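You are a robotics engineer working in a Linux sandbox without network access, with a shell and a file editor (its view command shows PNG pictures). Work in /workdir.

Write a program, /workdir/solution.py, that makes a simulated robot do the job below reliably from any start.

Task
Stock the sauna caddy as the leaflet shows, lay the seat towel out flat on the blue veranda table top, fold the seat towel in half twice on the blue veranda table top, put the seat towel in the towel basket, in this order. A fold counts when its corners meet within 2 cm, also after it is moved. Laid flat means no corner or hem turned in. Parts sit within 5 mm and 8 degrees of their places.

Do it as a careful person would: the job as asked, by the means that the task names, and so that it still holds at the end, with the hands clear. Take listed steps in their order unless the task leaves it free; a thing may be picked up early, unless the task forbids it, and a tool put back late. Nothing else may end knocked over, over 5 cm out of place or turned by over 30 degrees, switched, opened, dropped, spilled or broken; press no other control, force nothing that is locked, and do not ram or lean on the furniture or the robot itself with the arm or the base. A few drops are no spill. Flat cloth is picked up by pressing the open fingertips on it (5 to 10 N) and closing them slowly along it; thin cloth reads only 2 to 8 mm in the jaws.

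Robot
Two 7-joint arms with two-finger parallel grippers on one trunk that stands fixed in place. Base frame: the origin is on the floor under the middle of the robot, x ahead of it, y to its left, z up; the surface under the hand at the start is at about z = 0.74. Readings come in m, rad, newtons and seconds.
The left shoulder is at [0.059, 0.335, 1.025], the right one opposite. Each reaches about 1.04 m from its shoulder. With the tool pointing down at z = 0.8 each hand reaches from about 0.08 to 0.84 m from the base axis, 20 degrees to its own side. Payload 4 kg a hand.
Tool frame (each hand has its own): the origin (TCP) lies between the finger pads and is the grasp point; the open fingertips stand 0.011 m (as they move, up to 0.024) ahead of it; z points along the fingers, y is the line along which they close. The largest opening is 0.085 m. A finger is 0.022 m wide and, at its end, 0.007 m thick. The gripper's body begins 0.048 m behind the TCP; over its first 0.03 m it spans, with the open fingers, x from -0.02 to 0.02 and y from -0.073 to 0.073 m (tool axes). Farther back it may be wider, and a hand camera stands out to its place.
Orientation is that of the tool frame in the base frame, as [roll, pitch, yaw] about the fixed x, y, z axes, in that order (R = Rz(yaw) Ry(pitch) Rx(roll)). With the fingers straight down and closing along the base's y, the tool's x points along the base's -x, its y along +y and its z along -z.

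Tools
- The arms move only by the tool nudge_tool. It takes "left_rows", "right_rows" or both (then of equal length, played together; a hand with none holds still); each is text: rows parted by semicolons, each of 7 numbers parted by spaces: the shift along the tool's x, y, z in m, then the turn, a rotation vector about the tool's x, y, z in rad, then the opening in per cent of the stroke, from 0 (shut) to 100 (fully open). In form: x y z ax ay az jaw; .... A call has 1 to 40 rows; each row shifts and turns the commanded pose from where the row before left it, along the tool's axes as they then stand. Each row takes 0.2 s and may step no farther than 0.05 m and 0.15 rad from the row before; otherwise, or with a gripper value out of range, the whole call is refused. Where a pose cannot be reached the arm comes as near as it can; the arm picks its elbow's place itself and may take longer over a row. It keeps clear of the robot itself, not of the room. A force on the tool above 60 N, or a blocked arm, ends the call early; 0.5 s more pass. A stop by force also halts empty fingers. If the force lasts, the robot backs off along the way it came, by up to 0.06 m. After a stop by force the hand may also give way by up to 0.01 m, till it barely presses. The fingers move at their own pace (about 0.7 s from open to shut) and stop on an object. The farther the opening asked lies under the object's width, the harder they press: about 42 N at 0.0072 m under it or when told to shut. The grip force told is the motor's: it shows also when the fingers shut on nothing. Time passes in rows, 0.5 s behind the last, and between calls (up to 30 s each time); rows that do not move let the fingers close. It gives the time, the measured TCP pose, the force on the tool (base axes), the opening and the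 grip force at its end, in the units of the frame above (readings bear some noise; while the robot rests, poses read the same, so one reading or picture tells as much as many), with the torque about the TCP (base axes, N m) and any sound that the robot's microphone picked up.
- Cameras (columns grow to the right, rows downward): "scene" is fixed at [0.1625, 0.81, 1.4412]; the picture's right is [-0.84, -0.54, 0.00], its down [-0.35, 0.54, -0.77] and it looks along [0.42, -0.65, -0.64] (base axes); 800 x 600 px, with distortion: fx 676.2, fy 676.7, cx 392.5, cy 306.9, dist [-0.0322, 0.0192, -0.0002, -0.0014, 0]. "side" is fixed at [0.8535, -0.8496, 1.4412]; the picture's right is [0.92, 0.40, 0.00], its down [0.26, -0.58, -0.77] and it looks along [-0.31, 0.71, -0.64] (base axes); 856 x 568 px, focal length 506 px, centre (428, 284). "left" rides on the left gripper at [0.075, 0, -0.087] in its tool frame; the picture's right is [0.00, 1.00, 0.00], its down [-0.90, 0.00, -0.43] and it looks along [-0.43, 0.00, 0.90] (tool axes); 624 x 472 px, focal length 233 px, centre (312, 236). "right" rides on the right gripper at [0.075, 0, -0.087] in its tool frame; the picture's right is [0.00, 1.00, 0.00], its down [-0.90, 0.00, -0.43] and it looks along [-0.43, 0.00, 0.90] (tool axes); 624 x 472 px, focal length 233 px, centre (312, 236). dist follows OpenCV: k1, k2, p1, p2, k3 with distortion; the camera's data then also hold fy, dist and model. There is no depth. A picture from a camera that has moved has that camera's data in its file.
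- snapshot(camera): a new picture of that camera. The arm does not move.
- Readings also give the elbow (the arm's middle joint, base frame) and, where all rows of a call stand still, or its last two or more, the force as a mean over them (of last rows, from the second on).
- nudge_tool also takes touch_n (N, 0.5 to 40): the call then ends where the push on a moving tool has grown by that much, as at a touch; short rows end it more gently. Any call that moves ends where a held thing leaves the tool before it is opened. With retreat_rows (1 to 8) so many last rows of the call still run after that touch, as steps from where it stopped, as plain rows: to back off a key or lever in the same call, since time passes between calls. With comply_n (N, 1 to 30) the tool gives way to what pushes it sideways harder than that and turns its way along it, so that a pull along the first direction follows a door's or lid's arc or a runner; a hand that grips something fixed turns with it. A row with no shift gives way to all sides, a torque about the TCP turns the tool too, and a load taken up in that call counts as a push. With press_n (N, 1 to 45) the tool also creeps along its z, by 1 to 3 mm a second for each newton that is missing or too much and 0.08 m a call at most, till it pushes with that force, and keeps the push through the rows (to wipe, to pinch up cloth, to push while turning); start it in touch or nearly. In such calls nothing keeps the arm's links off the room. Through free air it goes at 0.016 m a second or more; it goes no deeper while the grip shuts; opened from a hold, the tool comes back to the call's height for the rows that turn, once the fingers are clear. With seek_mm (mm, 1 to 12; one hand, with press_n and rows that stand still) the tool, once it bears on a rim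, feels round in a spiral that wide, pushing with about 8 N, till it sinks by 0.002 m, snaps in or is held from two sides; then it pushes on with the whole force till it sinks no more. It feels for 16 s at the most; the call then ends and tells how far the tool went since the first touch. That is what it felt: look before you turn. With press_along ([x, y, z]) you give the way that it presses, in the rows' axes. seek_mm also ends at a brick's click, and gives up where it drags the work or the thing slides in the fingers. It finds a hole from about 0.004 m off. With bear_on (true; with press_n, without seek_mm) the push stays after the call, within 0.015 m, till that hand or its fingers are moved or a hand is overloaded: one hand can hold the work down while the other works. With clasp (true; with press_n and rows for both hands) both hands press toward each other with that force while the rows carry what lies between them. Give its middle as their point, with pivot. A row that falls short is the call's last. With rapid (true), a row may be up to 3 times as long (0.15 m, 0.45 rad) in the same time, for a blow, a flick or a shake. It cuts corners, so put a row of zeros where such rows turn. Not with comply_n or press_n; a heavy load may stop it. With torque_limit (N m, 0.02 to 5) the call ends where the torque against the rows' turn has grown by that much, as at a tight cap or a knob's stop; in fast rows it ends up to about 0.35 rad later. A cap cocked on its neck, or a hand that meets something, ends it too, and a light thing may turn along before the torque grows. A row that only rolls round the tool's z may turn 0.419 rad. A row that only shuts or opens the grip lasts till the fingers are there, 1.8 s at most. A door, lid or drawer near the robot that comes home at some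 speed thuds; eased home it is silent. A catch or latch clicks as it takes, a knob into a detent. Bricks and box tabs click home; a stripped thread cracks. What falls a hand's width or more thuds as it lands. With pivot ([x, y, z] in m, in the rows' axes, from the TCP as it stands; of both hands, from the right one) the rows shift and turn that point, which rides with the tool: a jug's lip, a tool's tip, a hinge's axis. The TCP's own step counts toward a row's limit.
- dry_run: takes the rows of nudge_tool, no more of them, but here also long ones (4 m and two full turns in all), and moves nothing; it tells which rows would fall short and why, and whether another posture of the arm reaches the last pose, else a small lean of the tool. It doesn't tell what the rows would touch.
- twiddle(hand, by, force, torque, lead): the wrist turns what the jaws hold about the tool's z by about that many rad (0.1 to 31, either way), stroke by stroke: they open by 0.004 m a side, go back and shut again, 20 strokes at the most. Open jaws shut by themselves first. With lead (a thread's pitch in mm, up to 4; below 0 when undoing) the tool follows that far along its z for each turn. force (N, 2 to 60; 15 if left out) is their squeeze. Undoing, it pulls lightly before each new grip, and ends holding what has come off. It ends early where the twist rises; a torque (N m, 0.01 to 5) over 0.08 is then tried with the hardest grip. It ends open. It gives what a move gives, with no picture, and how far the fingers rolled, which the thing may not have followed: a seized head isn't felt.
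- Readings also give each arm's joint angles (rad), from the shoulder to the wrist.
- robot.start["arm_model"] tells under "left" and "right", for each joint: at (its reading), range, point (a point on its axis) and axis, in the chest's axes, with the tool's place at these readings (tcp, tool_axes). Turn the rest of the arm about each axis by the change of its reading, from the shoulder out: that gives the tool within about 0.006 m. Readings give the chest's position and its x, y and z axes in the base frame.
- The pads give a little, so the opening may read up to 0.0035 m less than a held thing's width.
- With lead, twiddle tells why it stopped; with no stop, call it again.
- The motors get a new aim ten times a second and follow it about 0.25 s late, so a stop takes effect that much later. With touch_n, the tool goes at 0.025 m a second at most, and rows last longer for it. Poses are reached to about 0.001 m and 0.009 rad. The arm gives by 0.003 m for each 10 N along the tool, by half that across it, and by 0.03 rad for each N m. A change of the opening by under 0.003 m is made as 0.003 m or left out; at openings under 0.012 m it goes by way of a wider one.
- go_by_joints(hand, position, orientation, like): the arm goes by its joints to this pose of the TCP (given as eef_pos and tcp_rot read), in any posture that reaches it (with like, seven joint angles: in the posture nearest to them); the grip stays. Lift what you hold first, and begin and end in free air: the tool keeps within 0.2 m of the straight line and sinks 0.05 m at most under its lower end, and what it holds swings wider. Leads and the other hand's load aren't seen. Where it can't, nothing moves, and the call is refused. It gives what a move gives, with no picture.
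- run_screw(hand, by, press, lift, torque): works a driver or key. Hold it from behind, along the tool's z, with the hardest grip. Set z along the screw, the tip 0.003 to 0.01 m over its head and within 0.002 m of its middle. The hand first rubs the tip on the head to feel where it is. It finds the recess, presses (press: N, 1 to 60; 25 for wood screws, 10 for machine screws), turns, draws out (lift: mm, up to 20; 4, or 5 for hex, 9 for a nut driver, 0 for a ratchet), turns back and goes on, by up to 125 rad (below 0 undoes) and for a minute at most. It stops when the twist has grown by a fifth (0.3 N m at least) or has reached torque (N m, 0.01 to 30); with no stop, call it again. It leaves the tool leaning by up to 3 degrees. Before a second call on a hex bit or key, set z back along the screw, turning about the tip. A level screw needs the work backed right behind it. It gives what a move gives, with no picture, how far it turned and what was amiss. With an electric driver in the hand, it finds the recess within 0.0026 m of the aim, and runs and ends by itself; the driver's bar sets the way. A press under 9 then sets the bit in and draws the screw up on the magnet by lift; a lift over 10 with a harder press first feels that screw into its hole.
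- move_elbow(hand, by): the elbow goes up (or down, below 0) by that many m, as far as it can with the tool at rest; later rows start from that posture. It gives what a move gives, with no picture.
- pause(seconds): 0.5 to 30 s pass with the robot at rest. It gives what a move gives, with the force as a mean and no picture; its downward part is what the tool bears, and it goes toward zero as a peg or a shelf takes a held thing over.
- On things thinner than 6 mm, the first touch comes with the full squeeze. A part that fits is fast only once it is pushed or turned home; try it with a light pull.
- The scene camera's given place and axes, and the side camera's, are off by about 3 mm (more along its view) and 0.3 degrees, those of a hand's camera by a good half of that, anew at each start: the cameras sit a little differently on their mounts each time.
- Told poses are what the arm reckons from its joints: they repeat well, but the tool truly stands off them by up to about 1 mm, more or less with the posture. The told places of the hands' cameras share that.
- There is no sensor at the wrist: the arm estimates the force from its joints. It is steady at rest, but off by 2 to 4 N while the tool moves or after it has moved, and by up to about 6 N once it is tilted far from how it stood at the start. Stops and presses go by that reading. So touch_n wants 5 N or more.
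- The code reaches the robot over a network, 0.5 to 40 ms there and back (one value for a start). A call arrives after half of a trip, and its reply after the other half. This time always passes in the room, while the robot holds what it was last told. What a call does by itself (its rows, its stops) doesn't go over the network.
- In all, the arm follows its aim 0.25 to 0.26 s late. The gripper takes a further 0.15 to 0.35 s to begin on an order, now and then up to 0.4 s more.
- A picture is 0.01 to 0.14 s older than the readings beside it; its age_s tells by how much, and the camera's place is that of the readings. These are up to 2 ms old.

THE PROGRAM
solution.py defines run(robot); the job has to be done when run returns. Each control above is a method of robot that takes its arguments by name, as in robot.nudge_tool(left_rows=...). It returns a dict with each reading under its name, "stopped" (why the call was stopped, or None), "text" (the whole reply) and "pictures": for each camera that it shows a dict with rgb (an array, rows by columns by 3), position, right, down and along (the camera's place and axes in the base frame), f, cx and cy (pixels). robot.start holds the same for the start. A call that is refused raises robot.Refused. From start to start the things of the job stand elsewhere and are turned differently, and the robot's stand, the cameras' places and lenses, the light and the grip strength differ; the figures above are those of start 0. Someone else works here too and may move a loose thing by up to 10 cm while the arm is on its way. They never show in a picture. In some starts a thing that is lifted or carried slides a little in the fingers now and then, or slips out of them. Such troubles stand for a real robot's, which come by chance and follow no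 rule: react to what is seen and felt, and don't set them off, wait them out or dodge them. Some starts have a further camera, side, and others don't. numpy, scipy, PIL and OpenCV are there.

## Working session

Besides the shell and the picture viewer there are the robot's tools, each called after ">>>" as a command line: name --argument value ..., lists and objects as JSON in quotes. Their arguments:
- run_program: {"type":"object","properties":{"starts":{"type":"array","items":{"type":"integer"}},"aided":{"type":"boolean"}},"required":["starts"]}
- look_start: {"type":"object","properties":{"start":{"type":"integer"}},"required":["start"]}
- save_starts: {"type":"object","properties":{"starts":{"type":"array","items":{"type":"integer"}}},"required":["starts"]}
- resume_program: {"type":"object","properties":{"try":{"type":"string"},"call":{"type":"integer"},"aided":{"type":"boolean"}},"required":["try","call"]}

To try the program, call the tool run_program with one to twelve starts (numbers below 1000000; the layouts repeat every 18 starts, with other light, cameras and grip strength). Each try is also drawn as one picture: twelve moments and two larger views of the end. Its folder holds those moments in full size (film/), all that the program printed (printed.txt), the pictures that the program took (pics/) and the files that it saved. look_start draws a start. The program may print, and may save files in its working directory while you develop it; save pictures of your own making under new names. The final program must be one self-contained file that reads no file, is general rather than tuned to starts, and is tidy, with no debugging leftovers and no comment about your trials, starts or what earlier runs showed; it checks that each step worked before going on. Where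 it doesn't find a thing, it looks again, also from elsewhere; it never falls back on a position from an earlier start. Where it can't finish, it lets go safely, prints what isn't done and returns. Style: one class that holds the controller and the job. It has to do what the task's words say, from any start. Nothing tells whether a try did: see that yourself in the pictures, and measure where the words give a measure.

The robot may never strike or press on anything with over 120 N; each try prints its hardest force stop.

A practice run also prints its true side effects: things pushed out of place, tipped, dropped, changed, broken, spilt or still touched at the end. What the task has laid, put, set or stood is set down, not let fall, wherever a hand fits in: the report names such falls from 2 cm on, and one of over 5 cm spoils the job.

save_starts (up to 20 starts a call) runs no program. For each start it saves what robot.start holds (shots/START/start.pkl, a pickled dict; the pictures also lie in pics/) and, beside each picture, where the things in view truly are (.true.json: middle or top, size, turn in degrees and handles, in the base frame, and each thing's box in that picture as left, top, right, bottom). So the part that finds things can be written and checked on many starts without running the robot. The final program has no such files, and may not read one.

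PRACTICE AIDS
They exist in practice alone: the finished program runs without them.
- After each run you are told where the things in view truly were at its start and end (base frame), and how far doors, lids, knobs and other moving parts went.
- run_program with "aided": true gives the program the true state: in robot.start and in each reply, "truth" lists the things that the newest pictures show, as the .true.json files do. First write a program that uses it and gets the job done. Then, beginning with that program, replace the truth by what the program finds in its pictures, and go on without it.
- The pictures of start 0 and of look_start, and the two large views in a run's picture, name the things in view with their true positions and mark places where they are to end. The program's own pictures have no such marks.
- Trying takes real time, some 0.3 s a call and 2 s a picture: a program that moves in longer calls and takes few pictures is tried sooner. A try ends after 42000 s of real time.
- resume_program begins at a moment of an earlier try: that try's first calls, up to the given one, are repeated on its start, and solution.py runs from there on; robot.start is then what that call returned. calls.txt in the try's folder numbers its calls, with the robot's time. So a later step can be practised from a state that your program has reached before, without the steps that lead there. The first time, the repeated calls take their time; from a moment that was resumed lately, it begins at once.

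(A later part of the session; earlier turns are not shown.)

```bash
cd /workdir; sed -n 980,1300p dev/core.py
```

```text
        """How far table points lie from the front edge, the basket, the caddy and the leaflet."""
        def from_box(frame, size):
            return np.linalg.norm(np.maximum(np.abs(within(frame, points)) - np.array(size[:2]) / 2, 0), axis=-1)

        stand = np.r_[placed(self.leaflet, (0.2, 0.0)), self.leaflet[2]]
        return np.stack([points[..., 0] - self.front, from_box(self.basket, BASKET), from_box(self.caddy, CADDY_SIZE),
                         from_box(stand, (0.4, LEAFLET[1]))], -1)

    def look_down(self, hand, place, z):
        """A picture of the table round a place, at which the fingers point from a height."""
        away = unit(place - SHOULDER[hand][:2])
        yaw = SIDE[hand] * max(0.0, SIDE[hand] * bearing(away) + 0.25)
        for back in np.arange(0, 0.3, 0.01):
            pose = self.leaning(hand, place - back * away, z - TABLE, yaw, STROKE)
            if (z - TABLE) * np.linalg.norm(tool_axes(pose)[:2, 2]) < back + 0.005:
                break
        self.go(hand, pose, rest=2)
        return self.look(hand)

    def find_site(self):
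        """Find the basket and the table's edge, and choose where the towel is to lie. Returns whether that worked."""
        for turn in range(4):
            shift = 0.05 * min(turn, 1) * heading(2.4 * turn)
            views = [self.look_down("right", shift + place, 1.12) for place in ((0.36, -0.2), (0.55, -0.3))]
            front, (basket, contrast) = table_front(views[0]), find_basket(views)
            self.note("front", front, "basket", basket, round(contrast, 2))
            if front is not None and contrast > 0.4:
                self.front, self.basket = front, basket
                sites = plane_grid((0.35, -0.25), (0.65, 0.25), 0.005).reshape(-1, 2)
                spare = self.room(sites[:, None] + spaced(SQUARE * TOWEL[::-1], 0.02)).min(1) - (0.055, 0.08, 0.09, 0.06)
                crowding = np.sum(np.minimum(spare, 0) ** 2, axis=1) + 0.02 * np.sum((sites - (0.48, 0.0)) ** 2, axis=1)
                self.site = sites[np.argmin(crowding)]
                self.note("site", self.site, spare[np.argmin(crowding)])
                self.park("right")
                return True
        return False

    def map_towel(self, view):
        grid = plane_grid((self.front, self.basket[1] - 0.1), (self.front + TABLE_DEPTH - 0.05, self.caddy[1] + 0.1), CELL)
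        return map_cloth(view, grid, np.all(self.room(grid) > (0.005, 0.008, 0.008, 0.008), axis=-1))

    def see_towel(self, place, z=1.13):
        """Look at the towel, from higher up or farther aside until all of it shows."""
        cloth = None
        for turn in range(4):
            cloth = self.map_towel(self.look_down("left", place + (0.01, 0.0), min(z + 0.04 * turn, 1.2)))
            if cloth is None:
                place = self.site + 0.12 * heading(2.4 * turn)
            elif cloth.cut:
                place = (cloth.outline.min(0) + cloth.outline.max(0)) / 2
            else:
                break
        return cloth

    # ---- handling the towel ----

    def leaning(self, hand, place, lift, yaw, gap, tilt=(0.0, 0.0), other=None):
        """The most upright reachable pose with the fingertips over a place, clear of the other arm if its pose is given.

        Near the table both fingertips stay equally high, but for a tilt that is asked."""
        azimuth = bearing(np.subtract(place, SHOULDER[hand][:2]))
        yaw = azimuth + SIDE[hand] * np.clip(SIDE[hand] * (yaw - azimuth), 0.13, 5.4)
        away = heading(azimuth - yaw) * np.sign(np.linalg.norm(place - SHOULDER[hand][:2]) - 0.35)
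        ways = [unit(away * (1, 0)), away] if lift < 0.03 and gap > 0.037 else [away]
        for way, lean in ((way, lean) for way in ways for lean in np.arange(0, 0.6 if way[1] == 0 else 1.2, 0.02)):
            ahead, aside = np.sin(lean) * way + tilt @ spin(yaw)
            pose = Pose(0, 0, 0, yaw, np.arcsin(np.clip(ahead / np.sqrt(1 - aside ** 2), -1, 1)), np.arcsin(aside), gap)
            axes = tool_axes(pose)
            tips = raised(place, TABLE + lift + np.abs(axes[2, :2]) @ (0.011, gap / 2 + 0.005))
            pose = Pose(*(tips - tip_reach(gap) * axes[:, 2]), *pose[3:])
            clear = other is None or cdist([wrist(pose)], forearm(OTHER[hand], other)).min() > 0.115
            if clear and self.spare_reach(hand, pose) > 0.012:
                break
        return pose

    def nearest_yaw(self, hand, place, way):
        """The yaw nearest to the hand's own in which its fingers close along a way."""
        yaws = [self.wrist_yaw(hand, place, bearing(way) + turn) for turn in (np.pi / 2, -np.pi / 2)]
        return sorted(yaws, key=lambda choice: abs(choice[0] - self.goal[hand].yaw) + 10 * (choice[1] < 0))[0][0]

    def fits(self, hand, pose):
        """Whether a hand reaches a pose and has room there."""
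        posts = self.obstacles(None)
        posts = posts[np.linalg.norm(posts[:, :2] - pose[:2], axis=1) < 0.2]
        return self.spare_reach(hand, pose) > 0.01 and self.clearance(pose, box_points(hand_boxes(pose.gap), 0.02), posts) > 0.004

    def apart(self, *poses):
        """The least distance between the hands in two poses."""
        one, other = (pose[:3] + box_points(hand_boxes(pose.gap), 0.025) @ tool_axes(pose).T for pose in poses)
        return cdist(one, other).min()

    def park(self, *hands):
        """Take empty hands up and out of the way."""
        paths = {}
        for hand in hands:
            now = self.goal[hand]
            paths[hand] = [now if now.z > 0.88 else self.leaning(hand, now[:2], 0.13, now.yaw, now.gap),
                           self.park_pose(hand)._replace(gap=STROKE)]
        if not self.move(paths):
            for hand in hands:
                self.home(hand)

    def hands_at(self, hold, gap):
        places = {hand: hold[:2] + SIDE[hand] * hold.span / 2 * heading(hold.angle) for hand in SIDE}
        poses = {}
        for hand in sorted(SIDE, key=lambda hand: -places[hand][0]):
            tilt = hold.tilt * forward(hold) - SIDE[hand] * 3 * max(0.0, 0.17 - hold.span) * heading(hold.angle)
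            poses[hand] = self.leaning(hand, places[hand], hold.lift, hold.angle + self.twist[hand], gap, tilt, poses.get(OTHER[hand]))
        return {hand: poses[hand] for hand in SIDE}

    def carry(self, *holds, gap=0.0, pace=0.04, **options):
        """Lead both hands together through some holds. Returns whether they arrived."""
        steps = []
        for hold in holds:
            change = np.subtract(hold, self.hold)
            count = int(np.ceil(max((np.linalg.norm(change[:3]) + abs(change[4]) / 2) / pace, abs(change[3]) / 0.1, 1)))
            steps += [self.hands_at(Hold(*(self.hold + change * (k + 1) / count)), gap) for k in range(count)]
            self.hold = hold
        return self.move({hand: [step[hand] for step in steps] for hand in SIDE}, **options)

    def measure_hold(self):
        """Take the hold from where the shut fingertips are."""
        self.hold = hold_between(*(place + tip_reach(0) * axes[:, 2] - TABLE * UP for place, axes in map(self.tool, SIDE)))

    def grips(self, *hands):
        return all(self.goal[hand].gap == 0 and 0.0007 < self.width(hand) < 0.014 for hand in hands)

    def pinch(self, poses, drift=(0.0, 0.0), most=STROKE):
        """Close the fingertips slowly along the cloth and ease it off the table. Returns whether all hands have cloth.

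        With a drift, the hands move that way as they close, so that the fingers on that side stand still."""
        closing = {}
        for hand, pose in poses.items():
            self.go(hand, pose._replace(z=pose.z - 0.006), touch_n=6)
            self.note("touch", hand, np.round(pose, 3), round(self.tool(hand)[0][2] - pose.z, 4))
            gaps = np.linspace(pose.gap, 0.0, 1 + round(pose.gap / 0.0056))
            late = np.r_[gaps[0], gaps[:-1]]  # the fingers follow a row behind the arm
            sag = np.abs(tool_axes(pose)[2, 1:]) @ [late / 2, [tip_reach(gap) for gap in late]]
            levels = self.tool(hand)[0][2] - 0.0035 + 0.8 * (sag - sag[0])
            places = pose[:2] + np.outer(pose.gap - late, drift) / 2 + np.outer(np.arange(len(gaps)) % 2, 0.001 * heading(pose.yaw))
            closing[hand] = [Pose(*place, z, *pose[3:6], gap) for place, z, gap in zip(places, levels, gaps)]
        self.move(closing, rest=3, stroking=True)
        self.note("shut", [(self.width(hand), self.state[hand + "_ft_force"]) for hand in poses])
        for _ in range(self.CHEWS):
            if max(map(self.width, poses)) > most:
                self.peek(*poses)
                self.move({hand: [Pose(*(self.tool(hand)[0] + rise * UP), *pose[3:6], (self.width(hand) + self.CHEW[1]) * loose)
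                                  for rise, loose in [(self.CHEW[0], 0)] + [(self.CHEW[0], 1)] * 4 + [(0.0, 1), (0.0, 0)]]
                           for hand, pose in poses.items()}, rest=4, stroking=True)
                self.note("chewed", [(self.width(hand), self.state[hand + "_ft_force"]) for hand in poses])
        if max(map(self.width, poses)) > most + self.LAX:
            self.peek(*poses)
            return False
        self.move({hand: [path[-1]._replace(z=path[-1].z + rise) for rise in np.geomspace(0.0015, 0.02, 9)]
                   for hand, path in closing.items()}, rest=1)
        self.note("eased", [self.width(hand) for hand in poses])
        self.peek(*poses)
        return self.grips(*poses)

    def turn_up(self, at, floor=LAYER):
        """Turn a hem up like a page and take it by its faces. Returns whether all hands have cloth.

        The inner finger pins the cloth while the outer one lifts its edge. `at` gives the hands' poses
        by their distance inside the hem, their height, their inward tilt and their opening."""
        def poses(outer, inner, lift, rise):
            lean = rise / np.hypot(inner - outer + 0.007, rise)
            return at((outer + inner) / 2, lift, -lean, (inner - outer) / np.sqrt(1 - lean ** 2))

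        pin, clear = self.JPIN, floor + 0.002
        steps = [(outer, pin, min(z, floor) - 0.003 - 0.1 * z, z - floor) for outer, z in PAGE_TURN]
        steps += [(LIP + 0.002, pin, clear, 0.005)] + [(LIP, inner, clear, 0.0) for inner in np.arange(pin - 0.004, LIP + 0.003, -0.006)]
        steps = [poses(*step) for step in steps + [(LIP + 0.002, LIP + 0.002, clear, 0.0)] * 3]
        steps += [at(LIP + 0.002, clear + rise, 0.0, 0.0) for rise in (0.0, 0.0, 0.003, 0.008, 0.015)]
        first = poses(PAGE_TURN[0][0], pin, 0.0, -floor)
        if not self.move({hand: [pose._replace(z=pose.z + 0.025)] for hand, pose in first.items()}, rest=1):
            return False
        paths = {}
        for hand, pose in first.items():
            self.go(hand, pose._replace(z=pose.z - 0.006), touch_n=6)
            level = self.tool(hand)[0][2] - pose.z
            self.note("level", hand, round(level, 4))
            paths[hand] = [late[hand]._replace(z=late[hand].z + level, gap=step[hand].gap) for late, step in zip(steps[:1] + steps, steps)]
        self.move(paths, rest=1, stroking=True)
        self.note("eased", [self.width(hand) for hand in first])
        self.peek(*first)
        return self.grips(*first)

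    def drop(self, *hands):
        """Open the fingers where they are and leave."""
        self.move({hand: [self.goal[hand]._replace(z=self.goal[hand].z + 0.001, gap=0.03)] for hand in hands}, rest=3)
        self.park(*hands)

    def pinch_tip(self, hand, tip, inward):
        """Pinch the cloth just inside a tip of its outline, and deeper in if that fails."""
        for depth in (0.02, 0.035, 0.06):
            place = tip + depth * inward
            pose = self.leaning(hand, place, 0.0, self.nearest_yaw(hand, place, inward), 0.04)
            if self.fits(hand, pose) and pose.x > self.front + 0.015 and self.apart(pose, self.goal[OTHER[hand]]) > 0.03:
                above = self.leaning(hand, place, 0.14, pose.yaw, pose.gap)
                if self.go(hand, above, pose._replace(z=pose.z + 0.04)) and self.pinch({hand: pose}):
                    return True
                self.set_gap(hand, 0.04, rest=2)
                self.go(hand, above)
        return False

    def choose_twist(self, holds, gap):
        """Turn each hand's camera inward or outward, so that both have room in some holds. Returns whether they do."""
        options = {hand: [] for hand in SIDE}
        for halves in range(-1, 4):
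            self.twist = {hand: SIDE[hand] * np.pi * halves for hand in SIDE}
            for hand in SIDE:
                poses = [self.hands_at(hold, gap)[hand] for hold in holds]
                strain = max(abs(pose.yaw - hold.angle - self.twist[hand]) for pose, hold in zip(poses, holds))
                if strain < 0.5 and all(self.fits(hand, pose) for pose in poses):
                    options[hand].append((self.twist[hand], 0.05 * strain + 0.0005 * halves, poses))
        best = -np.inf
        for (left, left_cost, left_poses), (right, right_cost, right_poses) in product(*options.values()):
            apart = min(0.05, *map(self.apart, left_poses, right_poses))
            if apart > 0.02 and apart - left_cost - right_cost > best:
                best, self.twist = apart - left_cost - right_cost, {"left": left, "right": right}
        return best > -np.inf

    def plan_lay(self, grip, gap, end, way, length, sweep):
        """The holds that lift cloth till a length hangs free, draw it down along a way to an end and sweep on from there.

        Away from the robot it is drawn up over the table's edge, which combs its free hem out.
        Returns None where the hands have no room."""
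        if way[0] > 0.5:
            high = Hold(max(self.front - 0.04, CROSSBAR + 0.016), end.y, length + 0.05, end.angle, grip.span)
            down = [high._replace(lift=length - self.SINK), high._replace(x=self.front + 0.02, lift=length - self.SINK + 0.005),
                    high._replace(x=self.front + 0.45 * length, lift=0.72 * length)]
        else:
            high = Hold(*(end[:2] - (length + 0.035) * way), length + 0.05, end.angle, grip.span)
            down = [high._replace(lift=length + 0.012), shifted(high, 0.05 * way)._replace(lift=length - 0.012)]
        plan = Lay(grip, [Hold(*(2 * np.array(grip[:2]) + high[:2]) / 3, high.lift, grip.angle, grip.span), high],
                   down + [shifted(end, -0.02 * way, 0.022), end], [shifted(end, ahead * way)._replace(lift=lift) for ahead, lift in sweep])
        if grip.x - grip.span / 2 * abs(np.cos(grip.angle)) > self.front + 0.012 and self.choose_twist([grip, *plan.up, *plan.down, *plan.off], gap):
            return plan
        self.note("no room", np.round(grip, 3), np.round(end, 3))
        return None

    def approach(self, hold, gap):
        """Bring both open hands over a hold. Returns whether they got there."""
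        self.park(*SIDE)
        self.hold = Hold(0.45, 0.0, 0.25, np.pi / 2, 0.5)
        ready = self.move({hand: [pose] for hand, pose in self.hands_at(self.hold, gap).items()})
        ready = ready and self.carry(hold._replace(lift=0.14), gap=gap)
        self.hold = hold._replace(lift=0.02)
        return ready

    def pinch_pair(self, hold, gap):
        """Pinch the cloth at both places of a hold, whose tilt pins it under the forward or the rear fingers.

        Returns whether both jaws have cloth."""
        poses, drift = self.hands_at(hold, gap), np.sign(hold.tilt) * forward(hold)
        ready = self.approach(hold, gap) and self.move({hand: [pose._replace(z=pose.z + 0.025)] for hand, pose in poses.items()}, rest=1)
        self.hold = shifted(self.hold, gap / 2 * drift)
        return ready and self.pinch(poses, drift, 0.009)

    def peel(self, hold, inward):
        """Take the upper layer of an edge at both places of a hold. Returns whether both jaws have cloth."""
        def at(along, lift, tilt, gap):
            return self.hands_at(shifted(hold, along * inward, lift)._replace(tilt=tilt * np.sign(inward @ forward(hold))), gap)

        return self.approach(shifted(hold, LIP * inward), self.JPIN - PAGE_TURN[0][0]) and self.turn_up(at, 2 * LAYER)

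    def lay(self, plan):
        """Carry out a planned lay of the cloth that both hands have. Returns whether they kept it to the end."""
        held = self.carry(self.hold._replace(lift=0.05), *plan.up, rest=5) and self.grips(*SIDE)
        self.note("hung", held, [self.width(hand) for hand in SIDE])
        self.true_corners("hung")
        held = held and self.carry(plan.down[0], pace=0.02, rest=1)
        self.true_corners("sunk")
        if held and self.carry(*plan.down[1:], pace=0.025) and self.grips(*SIDE):
            self.release(*plan.off)
            return True
        self.abandon()
        return False

    def release(self, hold, *sweep):
        """Open the fingers on the way to a hold, sweep on through more holds, and leave."""
        self.true_corners("down")
        self.carry(hold, gap=0.03, rest=3)
        if sweep:
            self.carry(*sweep, gap=0.03, pace=0.012)
        self.carry(self.hold._replace(lift=0.15, tilt=0.0), gap=0.03)
        self.park(*SIDE)

    def abandon(self):
        """Set down in the clear whatever the hands still hold."""
        holding = [hand for hand in SIDE if self.grips(hand)]
        if holding and all(self.goal[hand].gap == 0 for hand in SIDE):
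            self.measure_hold()
            aside = sum(SIDE[hand] for hand in holding) * self.hold.span / 2
            self.carry(self.hold._replace(lift=max(self.hold.lift, 0.25)),
                       Hold(self.site[0], self.site[1] - aside / 2, 0.4, np.pi / 2, self.hold.span))
        if len(holding) == 2:
            self.carry(Hold(self.site[0] + 0.08, self.site[1], 0.02, np.pi / 2, min(self.hold.span, 0.3)))
        elif holding:
            hand = holding[0]
            self.park(OTHER[hand])
            self.go(hand, *(self.leaning(hand, self.site + (ahead, SIDE[hand] * aside), lift, 0.0, 0.0)
                            for ahead, aside, lift in ((0.0, -0.05, 0.4), (0.05, 0.12, 0.02))))
        self.drop(*SIDE)

    def draw_out(self, hand):
        """Hang the towel from one hand, draw it along the table, and pinch its tail with the other hand."""
        way = np.array([0.0, SIDE[hand]])
        here, line = np.array(self.goal[hand][:2]), self.site + (0.02, 0.0)
        self.go(OTHER[hand], self.park_pose(OTHER[hand])._replace(y=line[1] - 0.45 * SIDE[hand], yaw=-0.6 * SIDE[hand]))
        self.go(hand, self.leaning(hand, (2 * here + line) / 3, 0.2, self.goal[hand].yaw, 0.0),
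                self.leaning(hand, line - 0.18 * way, 0.55, 0.0, 0.0), rest=4)
        if not self.grips(hand):
            return False
        self.go(hand, *(self.leaning(hand, line + along * way, lift, 0.0, 0.0) for along, lift in ((0.0, 0.4), (0.19, 0.19), (0.23, 0.16))),
                pace=0.035)
        cloth = self.map_towel(self.look_down(OTHER[hand], line - 0.16 * way + (0.03, 0.0), 1.02)) if self.grips(hand) else None
        self.tell("kite")
        if cloth is None:
            return False
        tail = find_tip(cloth, -way)
```

```bash
cd /workdir; sed -n 1300,1601p dev/core.py; cat dev/ex.py dev/devjob.py dev/res.py
```

```text
        tail = find_tip(cloth, -way)
        corners = [corner for corner in find_corners(cloth) if (corner[0] - tail[0]) @ way < 0.05]
        self.note("corners", np.round(corners, 3).tolist())
        return self.pinch_tip(OTHER[hand], *min(corners or [tail], key=lambda corner: corner[0] @ way))

    def stretch(self):
        """Lift the towel by both hands and part them until it is taut. Returns whether both still have it."""
        self.measure_hold()
        self.twist = {hand: np.pi * np.round(self.goal[hand].yaw / np.pi) - np.pi / 2 for hand in SIDE}
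        place = np.array(self.goal["left"][:2]), np.array(self.goal["right"][:2])
        self.move({hand: [self.leaning(hand, at, 0.17, self.twist[hand] + self.hold.angle, 0.0)] for hand, at in zip(SIDE, place)})
        self.hold = self.hold._replace(lift=0.17)
        if self.grips(*SIDE) and self.carry(Hold(*self.site, 0.3, np.pi / 2, min(self.hold.span, 0.3))):
            self.carry(self.hold._replace(span=0.51), touch_n=5)
            self.measure_hold()
            self.note("span", self.hold.span)
            self.carry(self.hold._replace(span=self.hold.span - 0.012))
        return self.grips(*SIDE)

    def open_heap(self, cloth, turn):
        """Take the towel by a tip and by the corner that then hangs lowest, and lay it down stretched between them."""
        middle = cloth.outline.mean(0)
        tips = sorted((find_tip(cloth, heading(angle)) for angle in np.arange(0, 2 * np.pi, np.pi / 8)),
                      key=lambda found: -np.linalg.norm(found[0] - middle))
        tips = [(tip, inward) for tip, inward in tips[2 * (turn % 4):]
                if np.all(self.room(tip + 0.02 * inward) > (0.02, 0.06, 0.07, 0.05))]
        tip, inward = tips[0] if tips else (middle, unit(self.site - middle))
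        hand = "left" if tip[1] > middle[1] else "right"
        self.park(*SIDE)
        if not self.pinch_tip(hand, tip, inward):
            return self.park(hand)
        for passes in range(3):
            if not (self.draw_out(hand) and self.stretch()):
                return self.abandon()
            if self.hold.span > 0.36 or passes == 2:
                break
            self.carry(self.hold._replace(lift=0.06, span=min(self.hold.span, 0.28)))
            self.drop(hand)
            hand = OTHER[hand]
        line = self.site + (0.11, 0.0) + np.arange(-0.3, 0.3, 0.005)[:, None] * (0, 1)
        free = line[np.all(self.room(line) > (0.0, 0.075, 0.085, 0.045), axis=1) | (np.abs(line - self.site)[:, 1] < 0.15)]
        end = Hold(*free.mean(0), 0.008, np.pi / 2, min(self.hold.span, np.ptp(free[:, 1])))
        if not self.carry(shifted(end, (-0.3, 0.0), 0.31)._replace(span=self.hold.span), shifted(end, (-0.12, 0.0), 0.12), end, pace=0.03):
            return self.abandon()
        self.release(end)

    def lay_by_hem(self, cloth, hem, kind):
        """Take a hem with both hands and lay the towel out behind it. Returns whether there was room to try.

        The hands keep away from the corners, which would stay creased, except from sharp ones, where the layers meet."""
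        line, depth, gap = hem.line, self.DEPTH, self.DEPTH + 0.012
        inward = leftward(line[-1] - line[0])
        for margin, short in product((self.MARGIN, 0.035), depth + np.array([0.0, 0.02, 0.04])):
            ends = [spaced(way, 0.016 if unit(leg(cloth, way[0], 0.07)) @ unit(leg(cloth, way[0], -0.07)) > 0.35 else margin)[1]
                    for way in (line, line[::-1])]
            right, left = sorted(ends, key=lambda end: end[1] + 0.4 * end[0] * (line[0, 1] + line[-1, 1]) / 2)
            edge = hold_between(*raised([left, right], 0.0))
            facing = np.sign(inward @ forward(edge))
            grip = shifted(edge, (depth - gap / 2) * facing * forward(edge))._replace(tilt=0.05 * facing)
            angle = np.pi / 2 if kind != "side" else 0.0 if left[0] > right[0] else np.pi
            way = heading(angle + np.pi / 2 if kind == "side" else np.pi * (kind == "near"))
            ahead = np.sign(way @ heading(angle - np.pi / 2))
            end = Hold(*(self.site + (hem.drop / 2 - short) * way), 0.01, angle, grip.span, LEAN * ahead)
            plan = self.plan_lay(grip, gap, end, way, hem.drop - depth + 0.015, self.SWEEP0)
            if plan is not None:
                self.note("LAY", kind, "flip" if ahead * facing > 0 else "keep", way.round(), hem.drop, round(grip.span, 3))
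                self.last_lay = kind
                if self.peel(edge, facing * forward(edge)) if kind == "peel" else self.pinch_pair(grip, gap):
                    self.lay(plan)
                else:
                    self.drop(*SIDE)
                return True
        return False

    def stroke(self, hand, tip, way, floor):
        """The poses of a pinned stroke toward a tip, by opening, push and slope; None where the hand has no room."""
        for swerve, turn in product((0.0, 0.35, -0.35, 0.7, -0.7), (0.0, np.pi)):
            along = way @ spin(swerve)
            yaw, slack = self.wrist_yaw(hand, tip, self.nearest_yaw(hand, tip, along) + turn)

            def pose(gap, lift, rise):
                return self.leaning(hand, tip + (gap / 2 - PIN) * along, floor + lift + min(rise, 0.0), yaw, gap,
                                    rise / np.hypot(gap + 0.007, rise) * along)

            if slack > 0.08 and (floor or all(self.fits(hand, pose(gap, 0.0, 0.004)) for gap in (0.014, STROKE))):
                return pose
        return None

    def iron(self, tips, floor=0.0):
        """Flatten tips of the cloth: one finger pins it, and as the jaws open the other one skims outward over the tip.

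        `tips` has, for each hand, the point where a tip belongs, the way outward, and how deep it is turned in.
        The outer finger rises as it meets a turned-in tip, to turn it like a page, and ends by pressing it down."""
        strokes = {hand: self.stroke(hand, tip, way, floor) for hand, (tip, way, _) in tips.items()}
        strokes = {hand: pose for hand, pose in strokes.items() if pose}
        self.note("iron", list(strokes), [round(1000 * tips[hand][2]) for hand in strokes])
        gaps = np.arange(0.012, PIN - 0.004, 0.004)
        if not strokes or not self.move({hand: [pose(gaps[0], lift, SKIM) for lift in (0.1, 0.03)]
                                         for hand, pose in strokes.items()}, rest=1):
            return
        paths = {}
        for hand, pose in strokes.items():
            self.go(hand, pose(gaps[0], -0.004, SKIM), touch_n=6)
            level = self.tool(hand)[0][2] - pose(gaps[0], 0.0, SKIM).z - 0.002
            self.note("level", hand, round(level + 0.002, 4))
            cut = tips[hand][2]
            rises = np.interp(gaps + 0.007 - PIN + 2 * cut, (0.003, 0.012), (self.LOW, 0.011)) if cut else np.full(len(gaps), SKIM)
            steps = list(zip(gaps, rises)) + [(gaps[-1], rise) for rise in (rises[-1], SKIM, 0.0, -0.003, -0.005, -0.005)]
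            steps += [(gaps[-1] - shut, -0.005) for shut in self.ARCH] + [(gaps[-1] - self.ARCH[-1], rise) for rise in (-0.005, SKIM)]
            paths[hand] = [pose(gap, level, rise)._replace(gap=next_gap) for (gap, rise), (next_gap, _) in zip(steps[:1] + steps, steps)]
        self.move(paths, rest=2, stroking=True)
        self.peek(*strokes)
        for lift in (0.03, 0.1):
            self.move({hand: [pose(steps[-1][0], lift, SKIM)] for hand, pose in strokes.items()})

    def smooth(self, cloth, corners, least):
        """Iron those corners of the flat towel that lack some least length, two at a time."""
        self.park(*SIDE)
        for edge in edges(corners, heading(0.0)):
            cuts = cdist(edge, cloth.outline).min(1)
            self.iron({hand: (tip, unit(np.sign(within(np.r_[corners.mean(0), bearing(edge[1] - edge[0])], tip)) @ spin(-bearing(edge[1] - edge[0]))),
                              max(cut, 0.014) * (cut > 0.007))
                       for hand, tip, cut in zip(("right", "left"), edge, cuts) if cut >= least})
            self.peek(*SIDE)
        self.park(*SIDE)

    def lies_as(self, cloth, size, stray, misfit):
        """The corners, long side first, if the cloth lies as a rectangle of a size within some limits; otherwise None."""
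        if cloth is None or cloth.cut:
            return None
        corners, strayed = fit_sheet(cloth)
        sides = np.linalg.norm(np.roll(corners, -1, 0) - corners, axis=1)
        first = int(sides[0] + sides[2] < sides[1] + sides[3])
        errors = np.roll(sides, -first) - np.tile(size, 2)
        self.note("sheet", np.round(errors * 1000), "stray", round(strayed * 1000, 1), "area", round(cloth.area / np.prod(size), 3))
        return np.roll(corners, -first, 0) if strayed < stray and np.abs(errors).max() < misfit else None

    def choose_lay(self, cloth, corners):
        """The kind of lay that best mends a towel which lies nearly flat.

        A lay opens what is turned up at the trailing hem; what is tucked under has to pass over the table's edge."""
        near, far = (cdist(edge, cloth.outline).min(1).max() > self.CUT for edge in edges(corners, heading(0.0)))
        length, width = (np.linalg.norm(np.diff(edges(corners, heading(angle)), axis=1), axis=-1).min() for angle in (0.0, np.pi / 2))
        if self.last_lay in ("flip", "peel") and (far or width < TOWEL[1] - 0.01):
            return "near"
        if length < TOWEL[0] - 0.012:
            return "flip" if self.last_lay == "side" and width > TOWEL[1] - 0.01 and not near else "far" if self.last_lay == "side" else "side"
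        if self.last_lay != "far" and (near or not far and self.last_lay != "near"):
            return "far"
        return "near" if self.last_lay == "far" and width < TOWEL[1] - 0.01 else "flip"

    def spread(self, cloth, turn, wish):
        """Open the towel further: by a hem where one shows, if possible with the kind of lay wished for, otherwise by its tips."""
        options = []
        for hem in find_hems(cloth) if self.stalled < 3 else []:
            far = leftward(hem.line[-1] - hem.line[0])[0] < 0
            for kind in ["side"] if hem.drop == TOWEL[0] else ["far"] if far else ["peel"] if wish == "peel" else ["near", "flip"]:
                options.append((hem.merit + (kind == wish) + 0.15 * (kind == "far") - 0.1 * (kind == "flip") - 0.2 * (kind == self.last_lay), hem, kind))
        options.sort(key=lambda option: -option[0])
        self.note("hems", wish, [(np.round(hem.line[[0, -1]], 3).tolist(), round(float(merit), 2), kind) for merit, hem, kind in options[:3]])
        if any(self.lay_by_hem(cloth, hem, kind) for _, hem, kind in options[:10]):
            self.stalled = self.stalled + 1 if cloth.area < 0.75 * np.prod(TOWEL) else 0
        else:
            self.stalled, self.last_lay = 0, None
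            self.open_heap(cloth, turn)

    def halve(self, corners):
        """Pinch a ridge along the flat towel's middle, let both halves hang from it, and lay them down together."""
        middle, gap = edges(corners, heading(0.0)).mean(0), self.RIDGE
        grip = hold_between(*raised([inset(middle, -self.INSET0), inset(middle, self.INSET0)], 0.0))
        end = Hold(self.site[0] + 0.01, self.site[1], 0.012, np.pi / 2, grip.span)
        plan = self.plan_lay(grip, gap, end, heading(0.0), TOWEL[1] / 2 - LIP, self.SWEEP1)
        if plan is not None and self.pinch_pair(grip, gap):
            self.lay(plan)
        else:
            self.drop(*SIDE)

    def fold(self, grips, least, sweep):
        """Pinch an edge and lay it over. `grips` has a point of the edge and its goal for each hand.

        Returns whether the jaws caught the least thickness and kept it to the end."""
        ways = {hand: unit(goal - edge) for hand, (edge, goal) in grips.items()}
        yaws = {hand: self.nearest_yaw(hand, (edge + goal) / 2, ways[hand]) for hand, (edge, goal) in grips.items()}
        depth, gap, down = self.DEPTH, self.DEPTH + 0.012, sweep[0][1]
        flap = np.mean([np.linalg.norm(goal - edge) for edge, goal in grips.values()]) / 2 - depth

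        def at(hand, share, along, lift, tilt, gap=0.0):
            edge, goal = grips[hand]
            return self.leaning(hand, edge + share * (goal - edge) + along * ways[hand], lift, yaws[hand], gap, tilt * ways[hand])

        def lead(*points, **options):
            return self.move({hand: [at(hand, *point) for point in points] for hand in grips}, **options)

        self.park(*SIDE)
        ready = lead(*((0, depth - gap / 2, lift, 0.05, gap) for lift in (0.12, 0.025)), rest=1)
        if not (ready and self.pinch({hand: at(hand, 0, depth - gap / 2, 0.0, 0.05, gap) for hand in grips}, unit(sum(ways.values())), self.MOST)
                and min(map(self.width, grips)) > least):
            self.drop(*grips)
            return False
        self.true_corners("pinched")
        held = lead(*((0.5, -flap * np.cos(swing), 0.85 * flap * np.sin(swing), LEAN * max(0.0, swing - 1.2) / 1.1)
                      for swing in np.arange(0.5, 2.4, 0.3)), pace=0.03, rest=1) and self.grips(*grips)
        held = lead((1, -depth - 0.012, 0.035, LEAN), (1, -depth, down, LEAN), pace=0.015, rest=1) and held
        self.true_corners("down")
        self.peek(*grips)
        lead((1, sweep[0][0] - depth, down, LEAN, 0.028), rest=3)
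        self.peek(*grips)
        lead(*((1, ahead - depth, lift, LEAN, 0.028) for ahead, lift in sweep[1:]), pace=0.012)
        lead((1, sweep[-1][0] - depth, 0.1, 0.0, 0.028))
        self.true_corners("left")
        return held

    def fold_second(self, corners, attempt):
        """Bring the halved towel's left end over to the right one; each attempt takes it at another place."""
        moving, goal = edges(corners, heading(-np.pi / 2))
        way, along = unit(goal.mean(0) - moving.mean(0)), self.INSET2 + (0.0, -0.015, 0.012)[attempt % 3]
        grips = {"left": (inset(moving, along), inset(goal, along) + self.ASIDE * leftward(way) + self.OVER2 * way)}
        if self.fold(grips, self.LEAST if attempt < 2 else 0.002, self.SWEEP2):
            self.iron({"left": (goal[0], unit(way - self.DIAG * leftward(way)), 0.0)}, 2 * LAYER)
        self.park(*SIDE)

    def stow(self, corners):
        """Pinch the folded towel's four corners together and tow it by them over the rim, steering it square with the basket."""
        tip = corners[np.argmin(corners.sum(1))]
        way, depth, gap = unit(tip - corners.mean(0)), 0.06, 0.074
        grip = tip - depth * way
        yaw = self.wrist_yaw("right", grip, bearing(way) - np.pi / 2)[0]
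        pose = self.leaning("right", grip + gap / 2 * way, 0.0, yaw, gap, -0.06 * way)
        self.park("left")
        ready = self.go("right", *(pose._replace(z=pose.z + lift) for lift in (0.1, 0.025)), rest=1)
        if not (ready and self.pinch({"right": pose}, -way, self.MOST) and self.width("right") > 0.004):
            self.drop("right")
            return False
        self.true_corners("pinched")
        along = heading(self.basket[2] - bearing(TOWEL))
        end = self.basket[:2] + (np.hypot(*TOWEL) / 4 - depth - 0.003) * along
        points, turns = plan_tow(grip, way, end, along, self.front + 0.03)
        done = np.r_[0, np.cumsum(np.linalg.norm(np.diff(points, axis=0), axis=1))]
        lifts = np.minimum(np.interp(done, (0, 0.03, 0.1), (0.03, 0.06, 0.09)),
                           np.interp(done[-1] - done, (0, 0.015, 0.07, 0.15), (0.025, 0.035, 0.065, 0.09)))
        self.note("tow", round(np.degrees(bearing(along))), round(np.degrees(bearing(way) + turns[-1])), np.round(points[::6], 3).tolist())
        path = [self.leaning("right", point, lift, yaw + turn, 0.0) for point, turn, lift in zip(points, turns, lifts)]
        held = self.go("right", *path[:9], pace=0.02)
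        self.true_corners("third")
        held = self.go("right", *path[9:17], pace=0.02)
        self.true_corners("two")
        held = self.go("right", *path[17:], pace=0.02) and self.grips("right")
        self.true_corners("down")
        along = way @ spin(-turns[-1])
        for ahead, lift, tilt, gap in ((0.0, 0.02, LEAN, 0.0), (0.008, 0.02, LEAN, 0.036), (0.008, 0.085, 0.0, 0.036)):
            self.go("right", self.leaning("right", end + ahead * along, lift, path[-1].yaw, gap, tilt * along), rest=2)
        self.true_corners("left")
        if held:
            self.iron({"right": (end + 0.056 * along, along, 0.0)}, 0.005)
        self.park("right")
        return held

    def tend_towel(self, stage=HEAPED):
        """Spread, fold and stow the towel, going by how it lies after each step. Returns whether it ends in the basket."""
        place, attempt = self.site, 0
        for turn in range(self.ROUNDS):
            cloth = self.see_towel(place, 1.13 if stage < QUARTERED else 1.0)
            self.tell("round")
            place = self.site
            if cloth is None:
                continue
            quarter = self.lies_as(cloth, np.array(TOWEL) / 2, 0.02, 0.025) if stage >= QUARTERED else None
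            half = self.lies_as(cloth, (TOWEL[0], TOWEL[1] / 2), 0.014, 0.016) if stage >= HALVED and quarter is None else None
            whole = self.lies_as(cloth, TOWEL, 0.07, 0.05) if quarter is None and half is None else None
            cut = cdist(whole, cloth.outline).min(1).max() if whole is not None else 1.0
            if quarter is not None and (stage < STOWED or attempt < 3):
                attempt, stage = attempt * (stage == STOWED) + 1, STOWED
                self.inspect("quarter", quarter)
                self.note("STEP stow")
                if self.stow(quarter):
                    return True
                place = quarter.mean(0)
            elif half is not None and (stage < QUARTERED or attempt < 3):
                attempt, stage = (attempt + 1) * (stage == QUARTERED), QUARTERED
                self.inspect("half", half)
                self.note("STEP second")
                self.fold_second(half, attempt)
                place = half.mean(0) - (0.0, 0.1)
            elif stage < SMOOTHED and 0.006 < cut < 0.045 and self.lies_as(cloth, TOWEL, 0.045, 0.014) is not None:
                self.note("STEP smooth", cut)
                self.smooth(cloth, whole, 0.006)
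                stage = SMOOTHED
            elif cut < self.CUT and self.lies_as(cloth, TOWEL, self.CUT + 0.001, 0.012) is not None:
                self.inspect("flat", whole)
                self.note("STEP first")
                self.halve(whole)
                stage, place = HALVED, self.site - (0.06, 0.0)
            else:
                self.note("STEP spread")
                folded = stage >= HALVED and 0.45 < cloth.area / np.prod(TOWEL) < 0.7
                self.spread(cloth, turn, "peel" if folded else None if whole is None else self.choose_lay(cloth, whole))
                stage = HEAPED
        return False


def run(robot):
    pass
from res import *
def counter():
    import fcntl
    with open('/workdir/dev/count.txt', 'r+') as f:
        fcntl.flock(f, fcntl.LOCK_EX); k = int(f.read()); f.seek(0); f.truncate(); f.write(str(k + 1)); f.flush()
    return k
def squeeze(j, poses, final, depth=0.0035, drift=(0.0, 0.0), touch=True):
    """press and close to a final gap"""
    closing = {}
    for hand, pose in poses.items():
        if touch: j.go(hand, pose._replace(z=pose.z - 0.008), touch_n=6)
        level = j.tool(hand)[0][2] - depth if touch else pose.z
        gaps = np.linspace(pose.gap, final, 2 + int((pose.gap - final) / 0.0055))
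        sag = np.array([tip_reach(g) for g in gaps]); levels = level + 0.85 * np.r_[0, sag[:-1] - sag[0]]
        shut = np.r_[0, pose.gap - gaps[:-1]]
        closing[hand] = [pose._replace(x=pose.x + 0.001 * (k % 2) + drift[0] * d, y=pose.y + drift[1] * d, z=z, gap=gap) for k, (z, gap, d) in enumerate(zip(levels, gaps, shut))]
    j.move(closing, rest=3)
    j.note('squeeze', round(final, 3), [(j.width(h), j.state[h + '_ft_force'][2]) for h in poses])
    return {h: p[-1] for h, p in closing.items()}
def ease(j, last, top=0.02):
    j.move({h: [p._replace(z=p.z + rise) for rise in np.geomspace(0.0015, top, 9)] for h, p in last.items()}, rest=1)
    j.note('eased', [j.width(h) for h in last])
def pressed(j, poses, final, force=7, drift=0.0):
    """touch, then close under a steady push"""
    for hand, pose in poses.items(): j.go(hand, pose._replace(z=pose.z - 0.008), touch_n=6)
    gap = next(iter(poses.values())).gap
    gaps = np.r_[np.linspace(gap, final, 2 + int((gap - final) / 0.007)), final, final]
    j.state = j.robot.nudge_tool(**{h + '_rows': '; '.join(f'{0.001 * (-1) ** k} 0 0 0 0 0 {100 * g / STROKE:.1f}' for k, g in enumerate(gaps)) for h in poses}, press_n=force)
    j.note('pressed', final, [(j.width(h), j.state[h + '_ft_force'][2]) for h in poses])
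    for h in poses: j.resync(h); j.goal[h] = j.goal[h]._replace(gap=final)
    return {h: j.goal[h] for h in poses}
def leaned(j, hold, gap, lean):
    """hands at a hold, leaning toward -y about the fingertips"""
    out = {}
    for h, p in j.hands_at(hold, gap).items():
        q = p._replace(roll=lean * np.sign(np.cos(p.yaw))); shift = tip_reach(gap) * (tool_axes(p)[:, 2] - tool_axes(q)[:, 2])
        out[h] = Pose(*(q[:3] + shift + (gap / 2 + 0.007) * abs(np.sin(lean)) * UP), *q[3:])
    return out
def along(j, steps, **k):
    P = [leaned(j, *s) for s in steps]; j.hold = steps[-1][0]
    return j.move({h: [p[h] for p in P] for h in SIDE}, **k)
def tilted_at(j, hold, gap, tilt):
    """hands at a hold with the fingers pointing a little along the horizontal vector tilt (its length is the angle)"""
    out = {}
    for h, p in j.hands_at(hold, gap).items():
        a = np.linalg.norm(tilt); axes = Rotation.from_rotvec(np.cross(-UP, raised(tilt, 0.0))).as_matrix() @ tool_axes(p)
        yaw, pitch, roll = Rotation.from_matrix(axes * [-1, 1, -1]).as_euler('ZYX')
        low = lambda A: np.abs(A[2, :2]) @ (0.011, gap / 2 + 0.007)
        shift = tip_reach(gap) * (tool_axes(p)[:, 2] - axes[:, 2]) + (low(axes) - low(tool_axes(p))) * UP
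        out[h] = Pose(*(p[:3] + shift), p.yaw + wrap(yaw - p.yaw), -pitch, roll, gap)
    return out
def path(j, steps, **k):
    P = [tilted_at(j, *s) for s in steps]; j.hold = steps[-1][0]
    return j.move({h: [p[h] for p in P] for h in SIDE}, **k)
def spread(c):
    return int(1000 * cdist(c, c).max())
def quarter(j, tag):
    corners = j.lies_as(j.see_towel(j.site, 1.0), np.array(TOWEL) / 2, 0.06, 0.07); j.note('==', tag, spread(j.true_corners(tag))); return corners
def edge_pinch(j, a, b, inward, d, tilt, inset=0.014, beyond=0.012, depth=0.0035):
    """a: right end, b: left end"""
    way = unit(b - a); gap = d + beyond; mid = (d - beyond) / 2 * inward
    grip = hold_between(*raised([b - inset * way + mid, a + inset * way + mid], 0.0))
    j.note('twist', j.choose_twist([grip], gap), j.twist)
    def pinch(poses, press=True):
        tilted = tilted_at(j, grip, gap, tilt * inward)
        j.move({h: [p._replace(z=p.z + 0.02)] for h, p in tilted.items()}); j.peek('right')
        last = squeeze(j, tilted, d / 2, depth, drift=inward / 2); j.peek('right')
        last = squeeze(j, last, 0.0, drift=inward / 2, touch=False); j.true_corners('p2')
        ease(j, last); j.peek(*SIDE)
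        return True
    j.pinch = pinch
    j.pinch_pair(grip, gap)
    j.hold = shifted(j.hold, gap / 2 * inward)
def tip_pose(j, hand, place, lift, yaw, gap, tilt):
    """fingertips' middle over place, lowest point at lift, fingers pointing along the horizontal vector tilt"""
    up = tool_axes(Pose(0, 0, 0, yaw)); axes = Rotation.from_rotvec(np.cross(-UP, raised(np.array(tilt, float), 0.0))).as_matrix() @ up
    y, pitch, roll = Rotation.from_matrix(axes * [-1, 1, -1]).as_euler('ZYX')
    tips = raised(place, TABLE + lift + np.abs(axes[2, :2]) @ (0.011, gap / 2 + 0.007))
    return Pose(*(tips - tip_reach(gap) * axes[:, 2]), yaw + wrap(y - yaw), -pitch, roll, gap)
def sides(j):
    c = j.lies_as(j.see_towel(j.site, 1.05), (TOWEL[1], TOWEL[0] / 2), 0.03, 0.04); j.true_corners('half')
    return [sorted(side, key=lambda p: p[0]) for side in np.split(c[np.argsort(c[:, 1])], 2)]
def line(ends, depth, lift, inset=0.016):
    way = unit(ends[1] - ends[0]); off = depth * leftward(way)
    return hold_between(*raised([ends[0] + inset * way + off, ends[1] - inset * way + off], lift))
import sys, pickle, time, json, traceback
sys.path.insert(0, '/workdir/dev')
from core import *
import core
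np.set_printoptions(suppress=True, linewidth=200, precision=4)
NAMES = {'first can': 'berry cordial can', 'second can': 'berry cordial can', 'green bottle': 'green scent bottle', 'brown bottle': 'brown scent bottle',
         'grey bottle': 'grey scent bottle', 'balm pot': 'foot balm pot', 'soap': 'round yellow soap', 'brush': 'round bath brush'}

def watchdog(limit):
    """Ends a practice try that takes too long."""
    import threading, os, signal, faulthandler
    def late(*a): raise TimeoutError('watchdog')
    try:
        signal.signal(signal.SIGALRM, late); signal.alarm(int(limit))
    except ValueError:
        pass
    t = threading.Timer(limit + 120, lambda: os._exit(3)); t.daemon = True; t.start()

class Spy:
    """Logs every call of the robot."""
    def __init__(s, robot):
        s._r = robot; s.start = robot.start; s.Refused = robot.Refused; s.n = 0; s.truth = robot.start.get('truth'); s.t = robot.start.get('t', 0)
        s.f = open('log.txt', 'w', buffering=1); s.t0 = time.time()
    def __getattr__(s, name):
        fn = getattr(s._r, name)
        def call(**kw):
            r = fn(**kw); s.n += 1
            if r.get('truth') and (name == 'snapshot' or not s.truth): s.truth = r['truth']
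            s.t = r.get('t', s.t)
            if r.get('stopped') and 'as much as was asked' not in r['stopped']: print(f'  [{s.n}] STOP', r['stopped'][:200], file=s.f)
            for l in r['text'].split('\n'):
                if name != 'dry_run' and any(k in l for k in ('out of reach', 'sound', 'heard', 'thud', 'click')): print(f'  [{s.n}] !!', l[:200], file=s.f)
            return r
        return call

class Dev(SaunaJob):
    LIMIT = 3300
    def __init__(s, robot):
        s.views = []; watchdog(s.LIMIT)
        super().__init__(Spy(robot))
    def note(s, *a):
        print(f'[{s.robot.n} v{len(s.views) - 1} t{s.robot.t:.0f} r{time.time() - s.robot.t0:.0f}]', *a, file=s.robot.f)
    def look(s, hand):
        v = super().look(hand)
        s.views.append(dict(hand=hand, tool=v['tool'], gap=s.width(hand), truth=s.robot.truth, mount=s.mount[hand].copy(), n=s.robot.n, goal=dict(s.goal),
                            tools={h: s.tool(h) for h in SIDE}, by=sys._getframe(1).f_code.co_name))
        v['index'] = len(s.views) - 1; s.save()
        return v
    def save(s):
        pickle.dump(s.views, open('views.pkl', 'wb'))
    def things(s, name):
        return [t for t in s.robot.truth if t['name'] == name] if s.robot.truth else []
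"""set a job up for a resumed try"""
from devjob import *
import re
class R(Dev):
    DEPTH=0.002; INSET=0.012; GAP=0.04; ROUNDS=6; FOLD_GAP=0.04
    def restore(s, run):
        log = open(f'/workdir/runs/{run}/log.txt').read(); f = lambda t: np.array(t.split(), float)
        m = re.findall(r'calibrated \[(.*?)\] \S+ \[(.*?)\]', log)[-1]
        s.caddy = f(m[0]); s.mount['left'] = f(m[1]) / 1000
        s.leaflet = f(re.findall(r'leaflet \[(.*?)\]', log)[-1]); s.basket = f(re.findall(r'basket \[(.*?)\]', log)[-1])
        s.front = float(re.findall(r'front ([\d.]+)', log)[-1]); s.site = f(re.findall(r'site \[(.*?)\]', log)[-1])
        s.stocked = list(PARTS)
        s.note('calibrated', s.caddy, 1, s.mount['left'] * 1000); s.note('leaflet', s.leaflet); s.note('front', s.front, 'basket', s.basket); s.note('site', s.site); s.note('STOCKED')
        for h in SIDE:
            s.goal[h] = s.goal[h]._replace(yaw=s.wrist_yaw(h, s.goal[h], s.goal[h].yaw)[0])
    def truth(s):
        return (s.things('seat towel') or [None])[0]
    def tell(s, tag):
        t = s.truth()
        if t: s.note('T', tag, 'open', t['lies_open'], 'top', t['top_z'], t['own_corners'])
    def true_corners(s, tag=None):
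        s.robot.snapshot(camera='scene')
        c = np.array(s.truth()['own_corners'])
        if tag: s.note('C', tag, np.round((c - (0, 0, 0.741)) * 1000).astype(int).tolist(), s.truth()['top_z'])
        return c
    def peek(s, *hands):
        for h in hands: s.look(h)
    def side(s, place, way=(0.0, 1.0), hand='right', lean=0.55, lift=0.05):
        way = np.array(way); old = s.goal[hand]
        yaw = s.wrist_yaw(hand, place, bearing(way))[0]
        s.go(hand, s.leaning(hand, place, 0.13, yaw, STROKE), s.leaning(hand, place, lift, yaw, STROKE, lean * way), rest=2); s.look(hand)
        s.go(hand, s.leaning(hand, place, 0.13, yaw, STROKE))
    def scene(s):
        s.robot.snapshot(camera='scene')
def guard(fn, cls=R):
    def run(robot):
        j = cls(robot)
        try: fn(j)
        except Exception: j.note(traceback.format_exc())
        finally: j.save()
    return run
```

```bash
cd /workdir; cat dev/lays.py; python dev/lays.py; ls start0/pics; cat dev/story.py; cat dev/pk.py; cat dev/variants.txt
```

```text
"""per lay: how the free corners hung and how they came to lie"""
import re,glob,sys,numpy as np
for d in sorted(glob.glob('/workdir/runs/'+sys.argv[1]), key=lambda d:int(d.split('start')[1])):
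    L=open(d+'/log.txt').read().split('\n')
    for i,l in enumerate(L):
        m=re.search(r'v(\d+) .* LAY (\w)\w+ (\w)\w+ \[\s*(\S+)\s+(\S+)\] (\S+)',l)
        if not m or m[2]!='g': continue
        way=np.array([float(m[4]),float(m[5])]); drop=float(m[6])*1000+2
        j=next((k for k in range(i,len(L)) if 'T round' in L[k]),None)
        hung=[x for x in L[i:j] if 'C hung' in x]; eased=[x for x in L[i:j] if 'eased' in x]
        if not hung or j is None: continue
        h=np.array(eval(re.search(r'\[\[.*\]\]',hung[0])[0])); o=np.argsort(h[:,2]); free,held=sorted(o[:2]),sorted(o[2:])
        a=np.array(eval(re.search(r'\[\[.*\]\]',L[j])[0]))*1000; b=re.search(r'open (\S+)',[x for x in L[:i] if 'T round' in x][-1])[1]
        pair={f:min(held,key=lambda k:np.linalg.norm(a[k,:2]-a[f,:2])) for f in free}
        print(d.split('start')[1],'v'+m[1],m[3].upper()+('s' if drop>400 else '+' if way[0]>0 else '-'),b,'->',re.search(r'open (\S+)',L[j])[1],'w',re.search(r'eased (.*)',eased[0])[1],'free',[int(f) for f in free],
              'fwd',np.round((h[free,:2]-h[held,:2].mean(0))@way).astype(int),'z',h[free,2],'short',[round(drop-np.linalg.norm(a[pair[f],:2]-a[f,:2])) for f in free],'zf',np.round(a[free,2]-741).astype(int),'zh',np.round(a[held,2]-741).astype(int))
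000_left.json
000_left.png
000_right.json
000_right.png
000_scene.json
000_scene.png
000_side.json
000_side.png
"""one line per step of a whole try"""
import sys, re, glob, numpy as np
for pat in sys.argv[1:]:
  for d in sorted(glob.glob('/workdir/runs/'+pat), key=lambda d:(d[:17],int(d.split('start')[1]))):
    out=[]; 
    for l in open(d+'/log.txt'):
        if m:=re.search(r'v(\d+) .* T round open (\S+) top \S+ (.*)',l):
            c=np.array(eval(m[3])); s=np.linalg.norm(np.roll(c,-1,0)[:,:2]-c[:,:2],axis=1)
            out.append(f'v{m[1]}:{m[2]}'+(f"({round(1000*max((0.432,0.332,0.432,0.332)-s))})" if float(m[2])>0.9 else ''))
        elif m:=re.search(r'STEP (\w+)',l): out.append(m[1].upper() if m[1]!='spread' else '')
        elif m:=re.search(r'\] hems \w+ \[\]',l): out.append('heap')
        elif m:=re.search(r'\] LAY (\w+) ',l): out.append(m[1])
        elif m:=re.search(r'\] (shut|chewed) \[\((\S+?),',l): out.append(m[1][0]+str(round(1000*float(m[2]),1))) if any(k in ''.join(out[-4:]) for k in ('SECOND','STOW')) else 0
        elif m:=re.search(r'\] eased \[(\S+?)\]',l): out.append('e'+str(round(1000*float(m[1]),1))) if any(k in ''.join(out[-6:]) for k in ('SECOND','STOW')) else 0
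        elif m:=re.search(r'LAY (\w)\w+ (\w)\w+ \[\s*(\S+)\s+(\S+)\] (\S+)',l): out.append(m[1]+m[2].upper()+('s' if m[5]=='0.43' else '+' if m[3][0]!='-' else '-'))
        elif 'T kite' in l: out.append('k')
        elif m:=re.search(r'span (\d\.\d\d)',l): out.append(m[1])
        elif 'no room' in l: out.append('#') if out[-1]!='#' else 0
        elif 'held thing left' in l: out.append('SLIP')
        elif 'STOP' in l: out.append('STOP')
        elif 'out of reach' in l: out.append('R')
        elif 'hung False' in l: out.append('lost')
        elif m:=re.search(r'== (\w+) (\d+|\[.*?\])',l): out.append(f'<{m[2]}>')
        elif 'Traceback' in l: out.append('CRASH')
        elif 'SETBACK' in l: out.append('setback')
        elif m:=re.search(r'VAR (.*)',l): out.append(re.sub(r"[{}' ]|[A-Z0-9]+':",'',m[1]))
        if m:=re.search(r' r(\d+)\]',l): t=m[1]
    print(d.split('/')[-1],f'r{t}',' '.join(o for o in out if o))
"""raw hand pictures: pk.py cols width run:view,view ... [crop]"""
from rd import *
cols,w=int(sys.argv[1]),int(sys.argv[2]); ims=[]
x0,y0,x1,y1=170,130,454,400
for a in sys.argv[3:]:
    if a[0]=='[': x0,y0,x1,y1=eval(a); continue
    d,vs=a.split(':'); r=Run(d)
    for i in map(int,vs.split(',')):
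        im=cv2.imread(r.files[i])[y0:y1,x0:x1]; im=cv2.resize(im,None,fx=2,fy=2,interpolation=cv2.INTER_CUBIC)
        cv2.putText(im,f"{d.split('start')[1]} v{i} {r.meta[i]['hand'][0]}",(2,24),0,0.9,(0,255,255),2); ims.append(im)
mont(ims,'/workdir/v/a.png',cols,w,int(w*(y1-y0)/(x1-x0)))
[dict(DO='halve second stow')]Traceback (most recent call last):
  File "/workdir/dev/lays.py", line 3, in <module>
    for d in sorted(glob.glob('/workdir/runs/'+sys.argv[1]), key=lambda d:int(d.split('start')[1])):
                                               ~~~~~~~~^^^
IndexError: list index out of range
```

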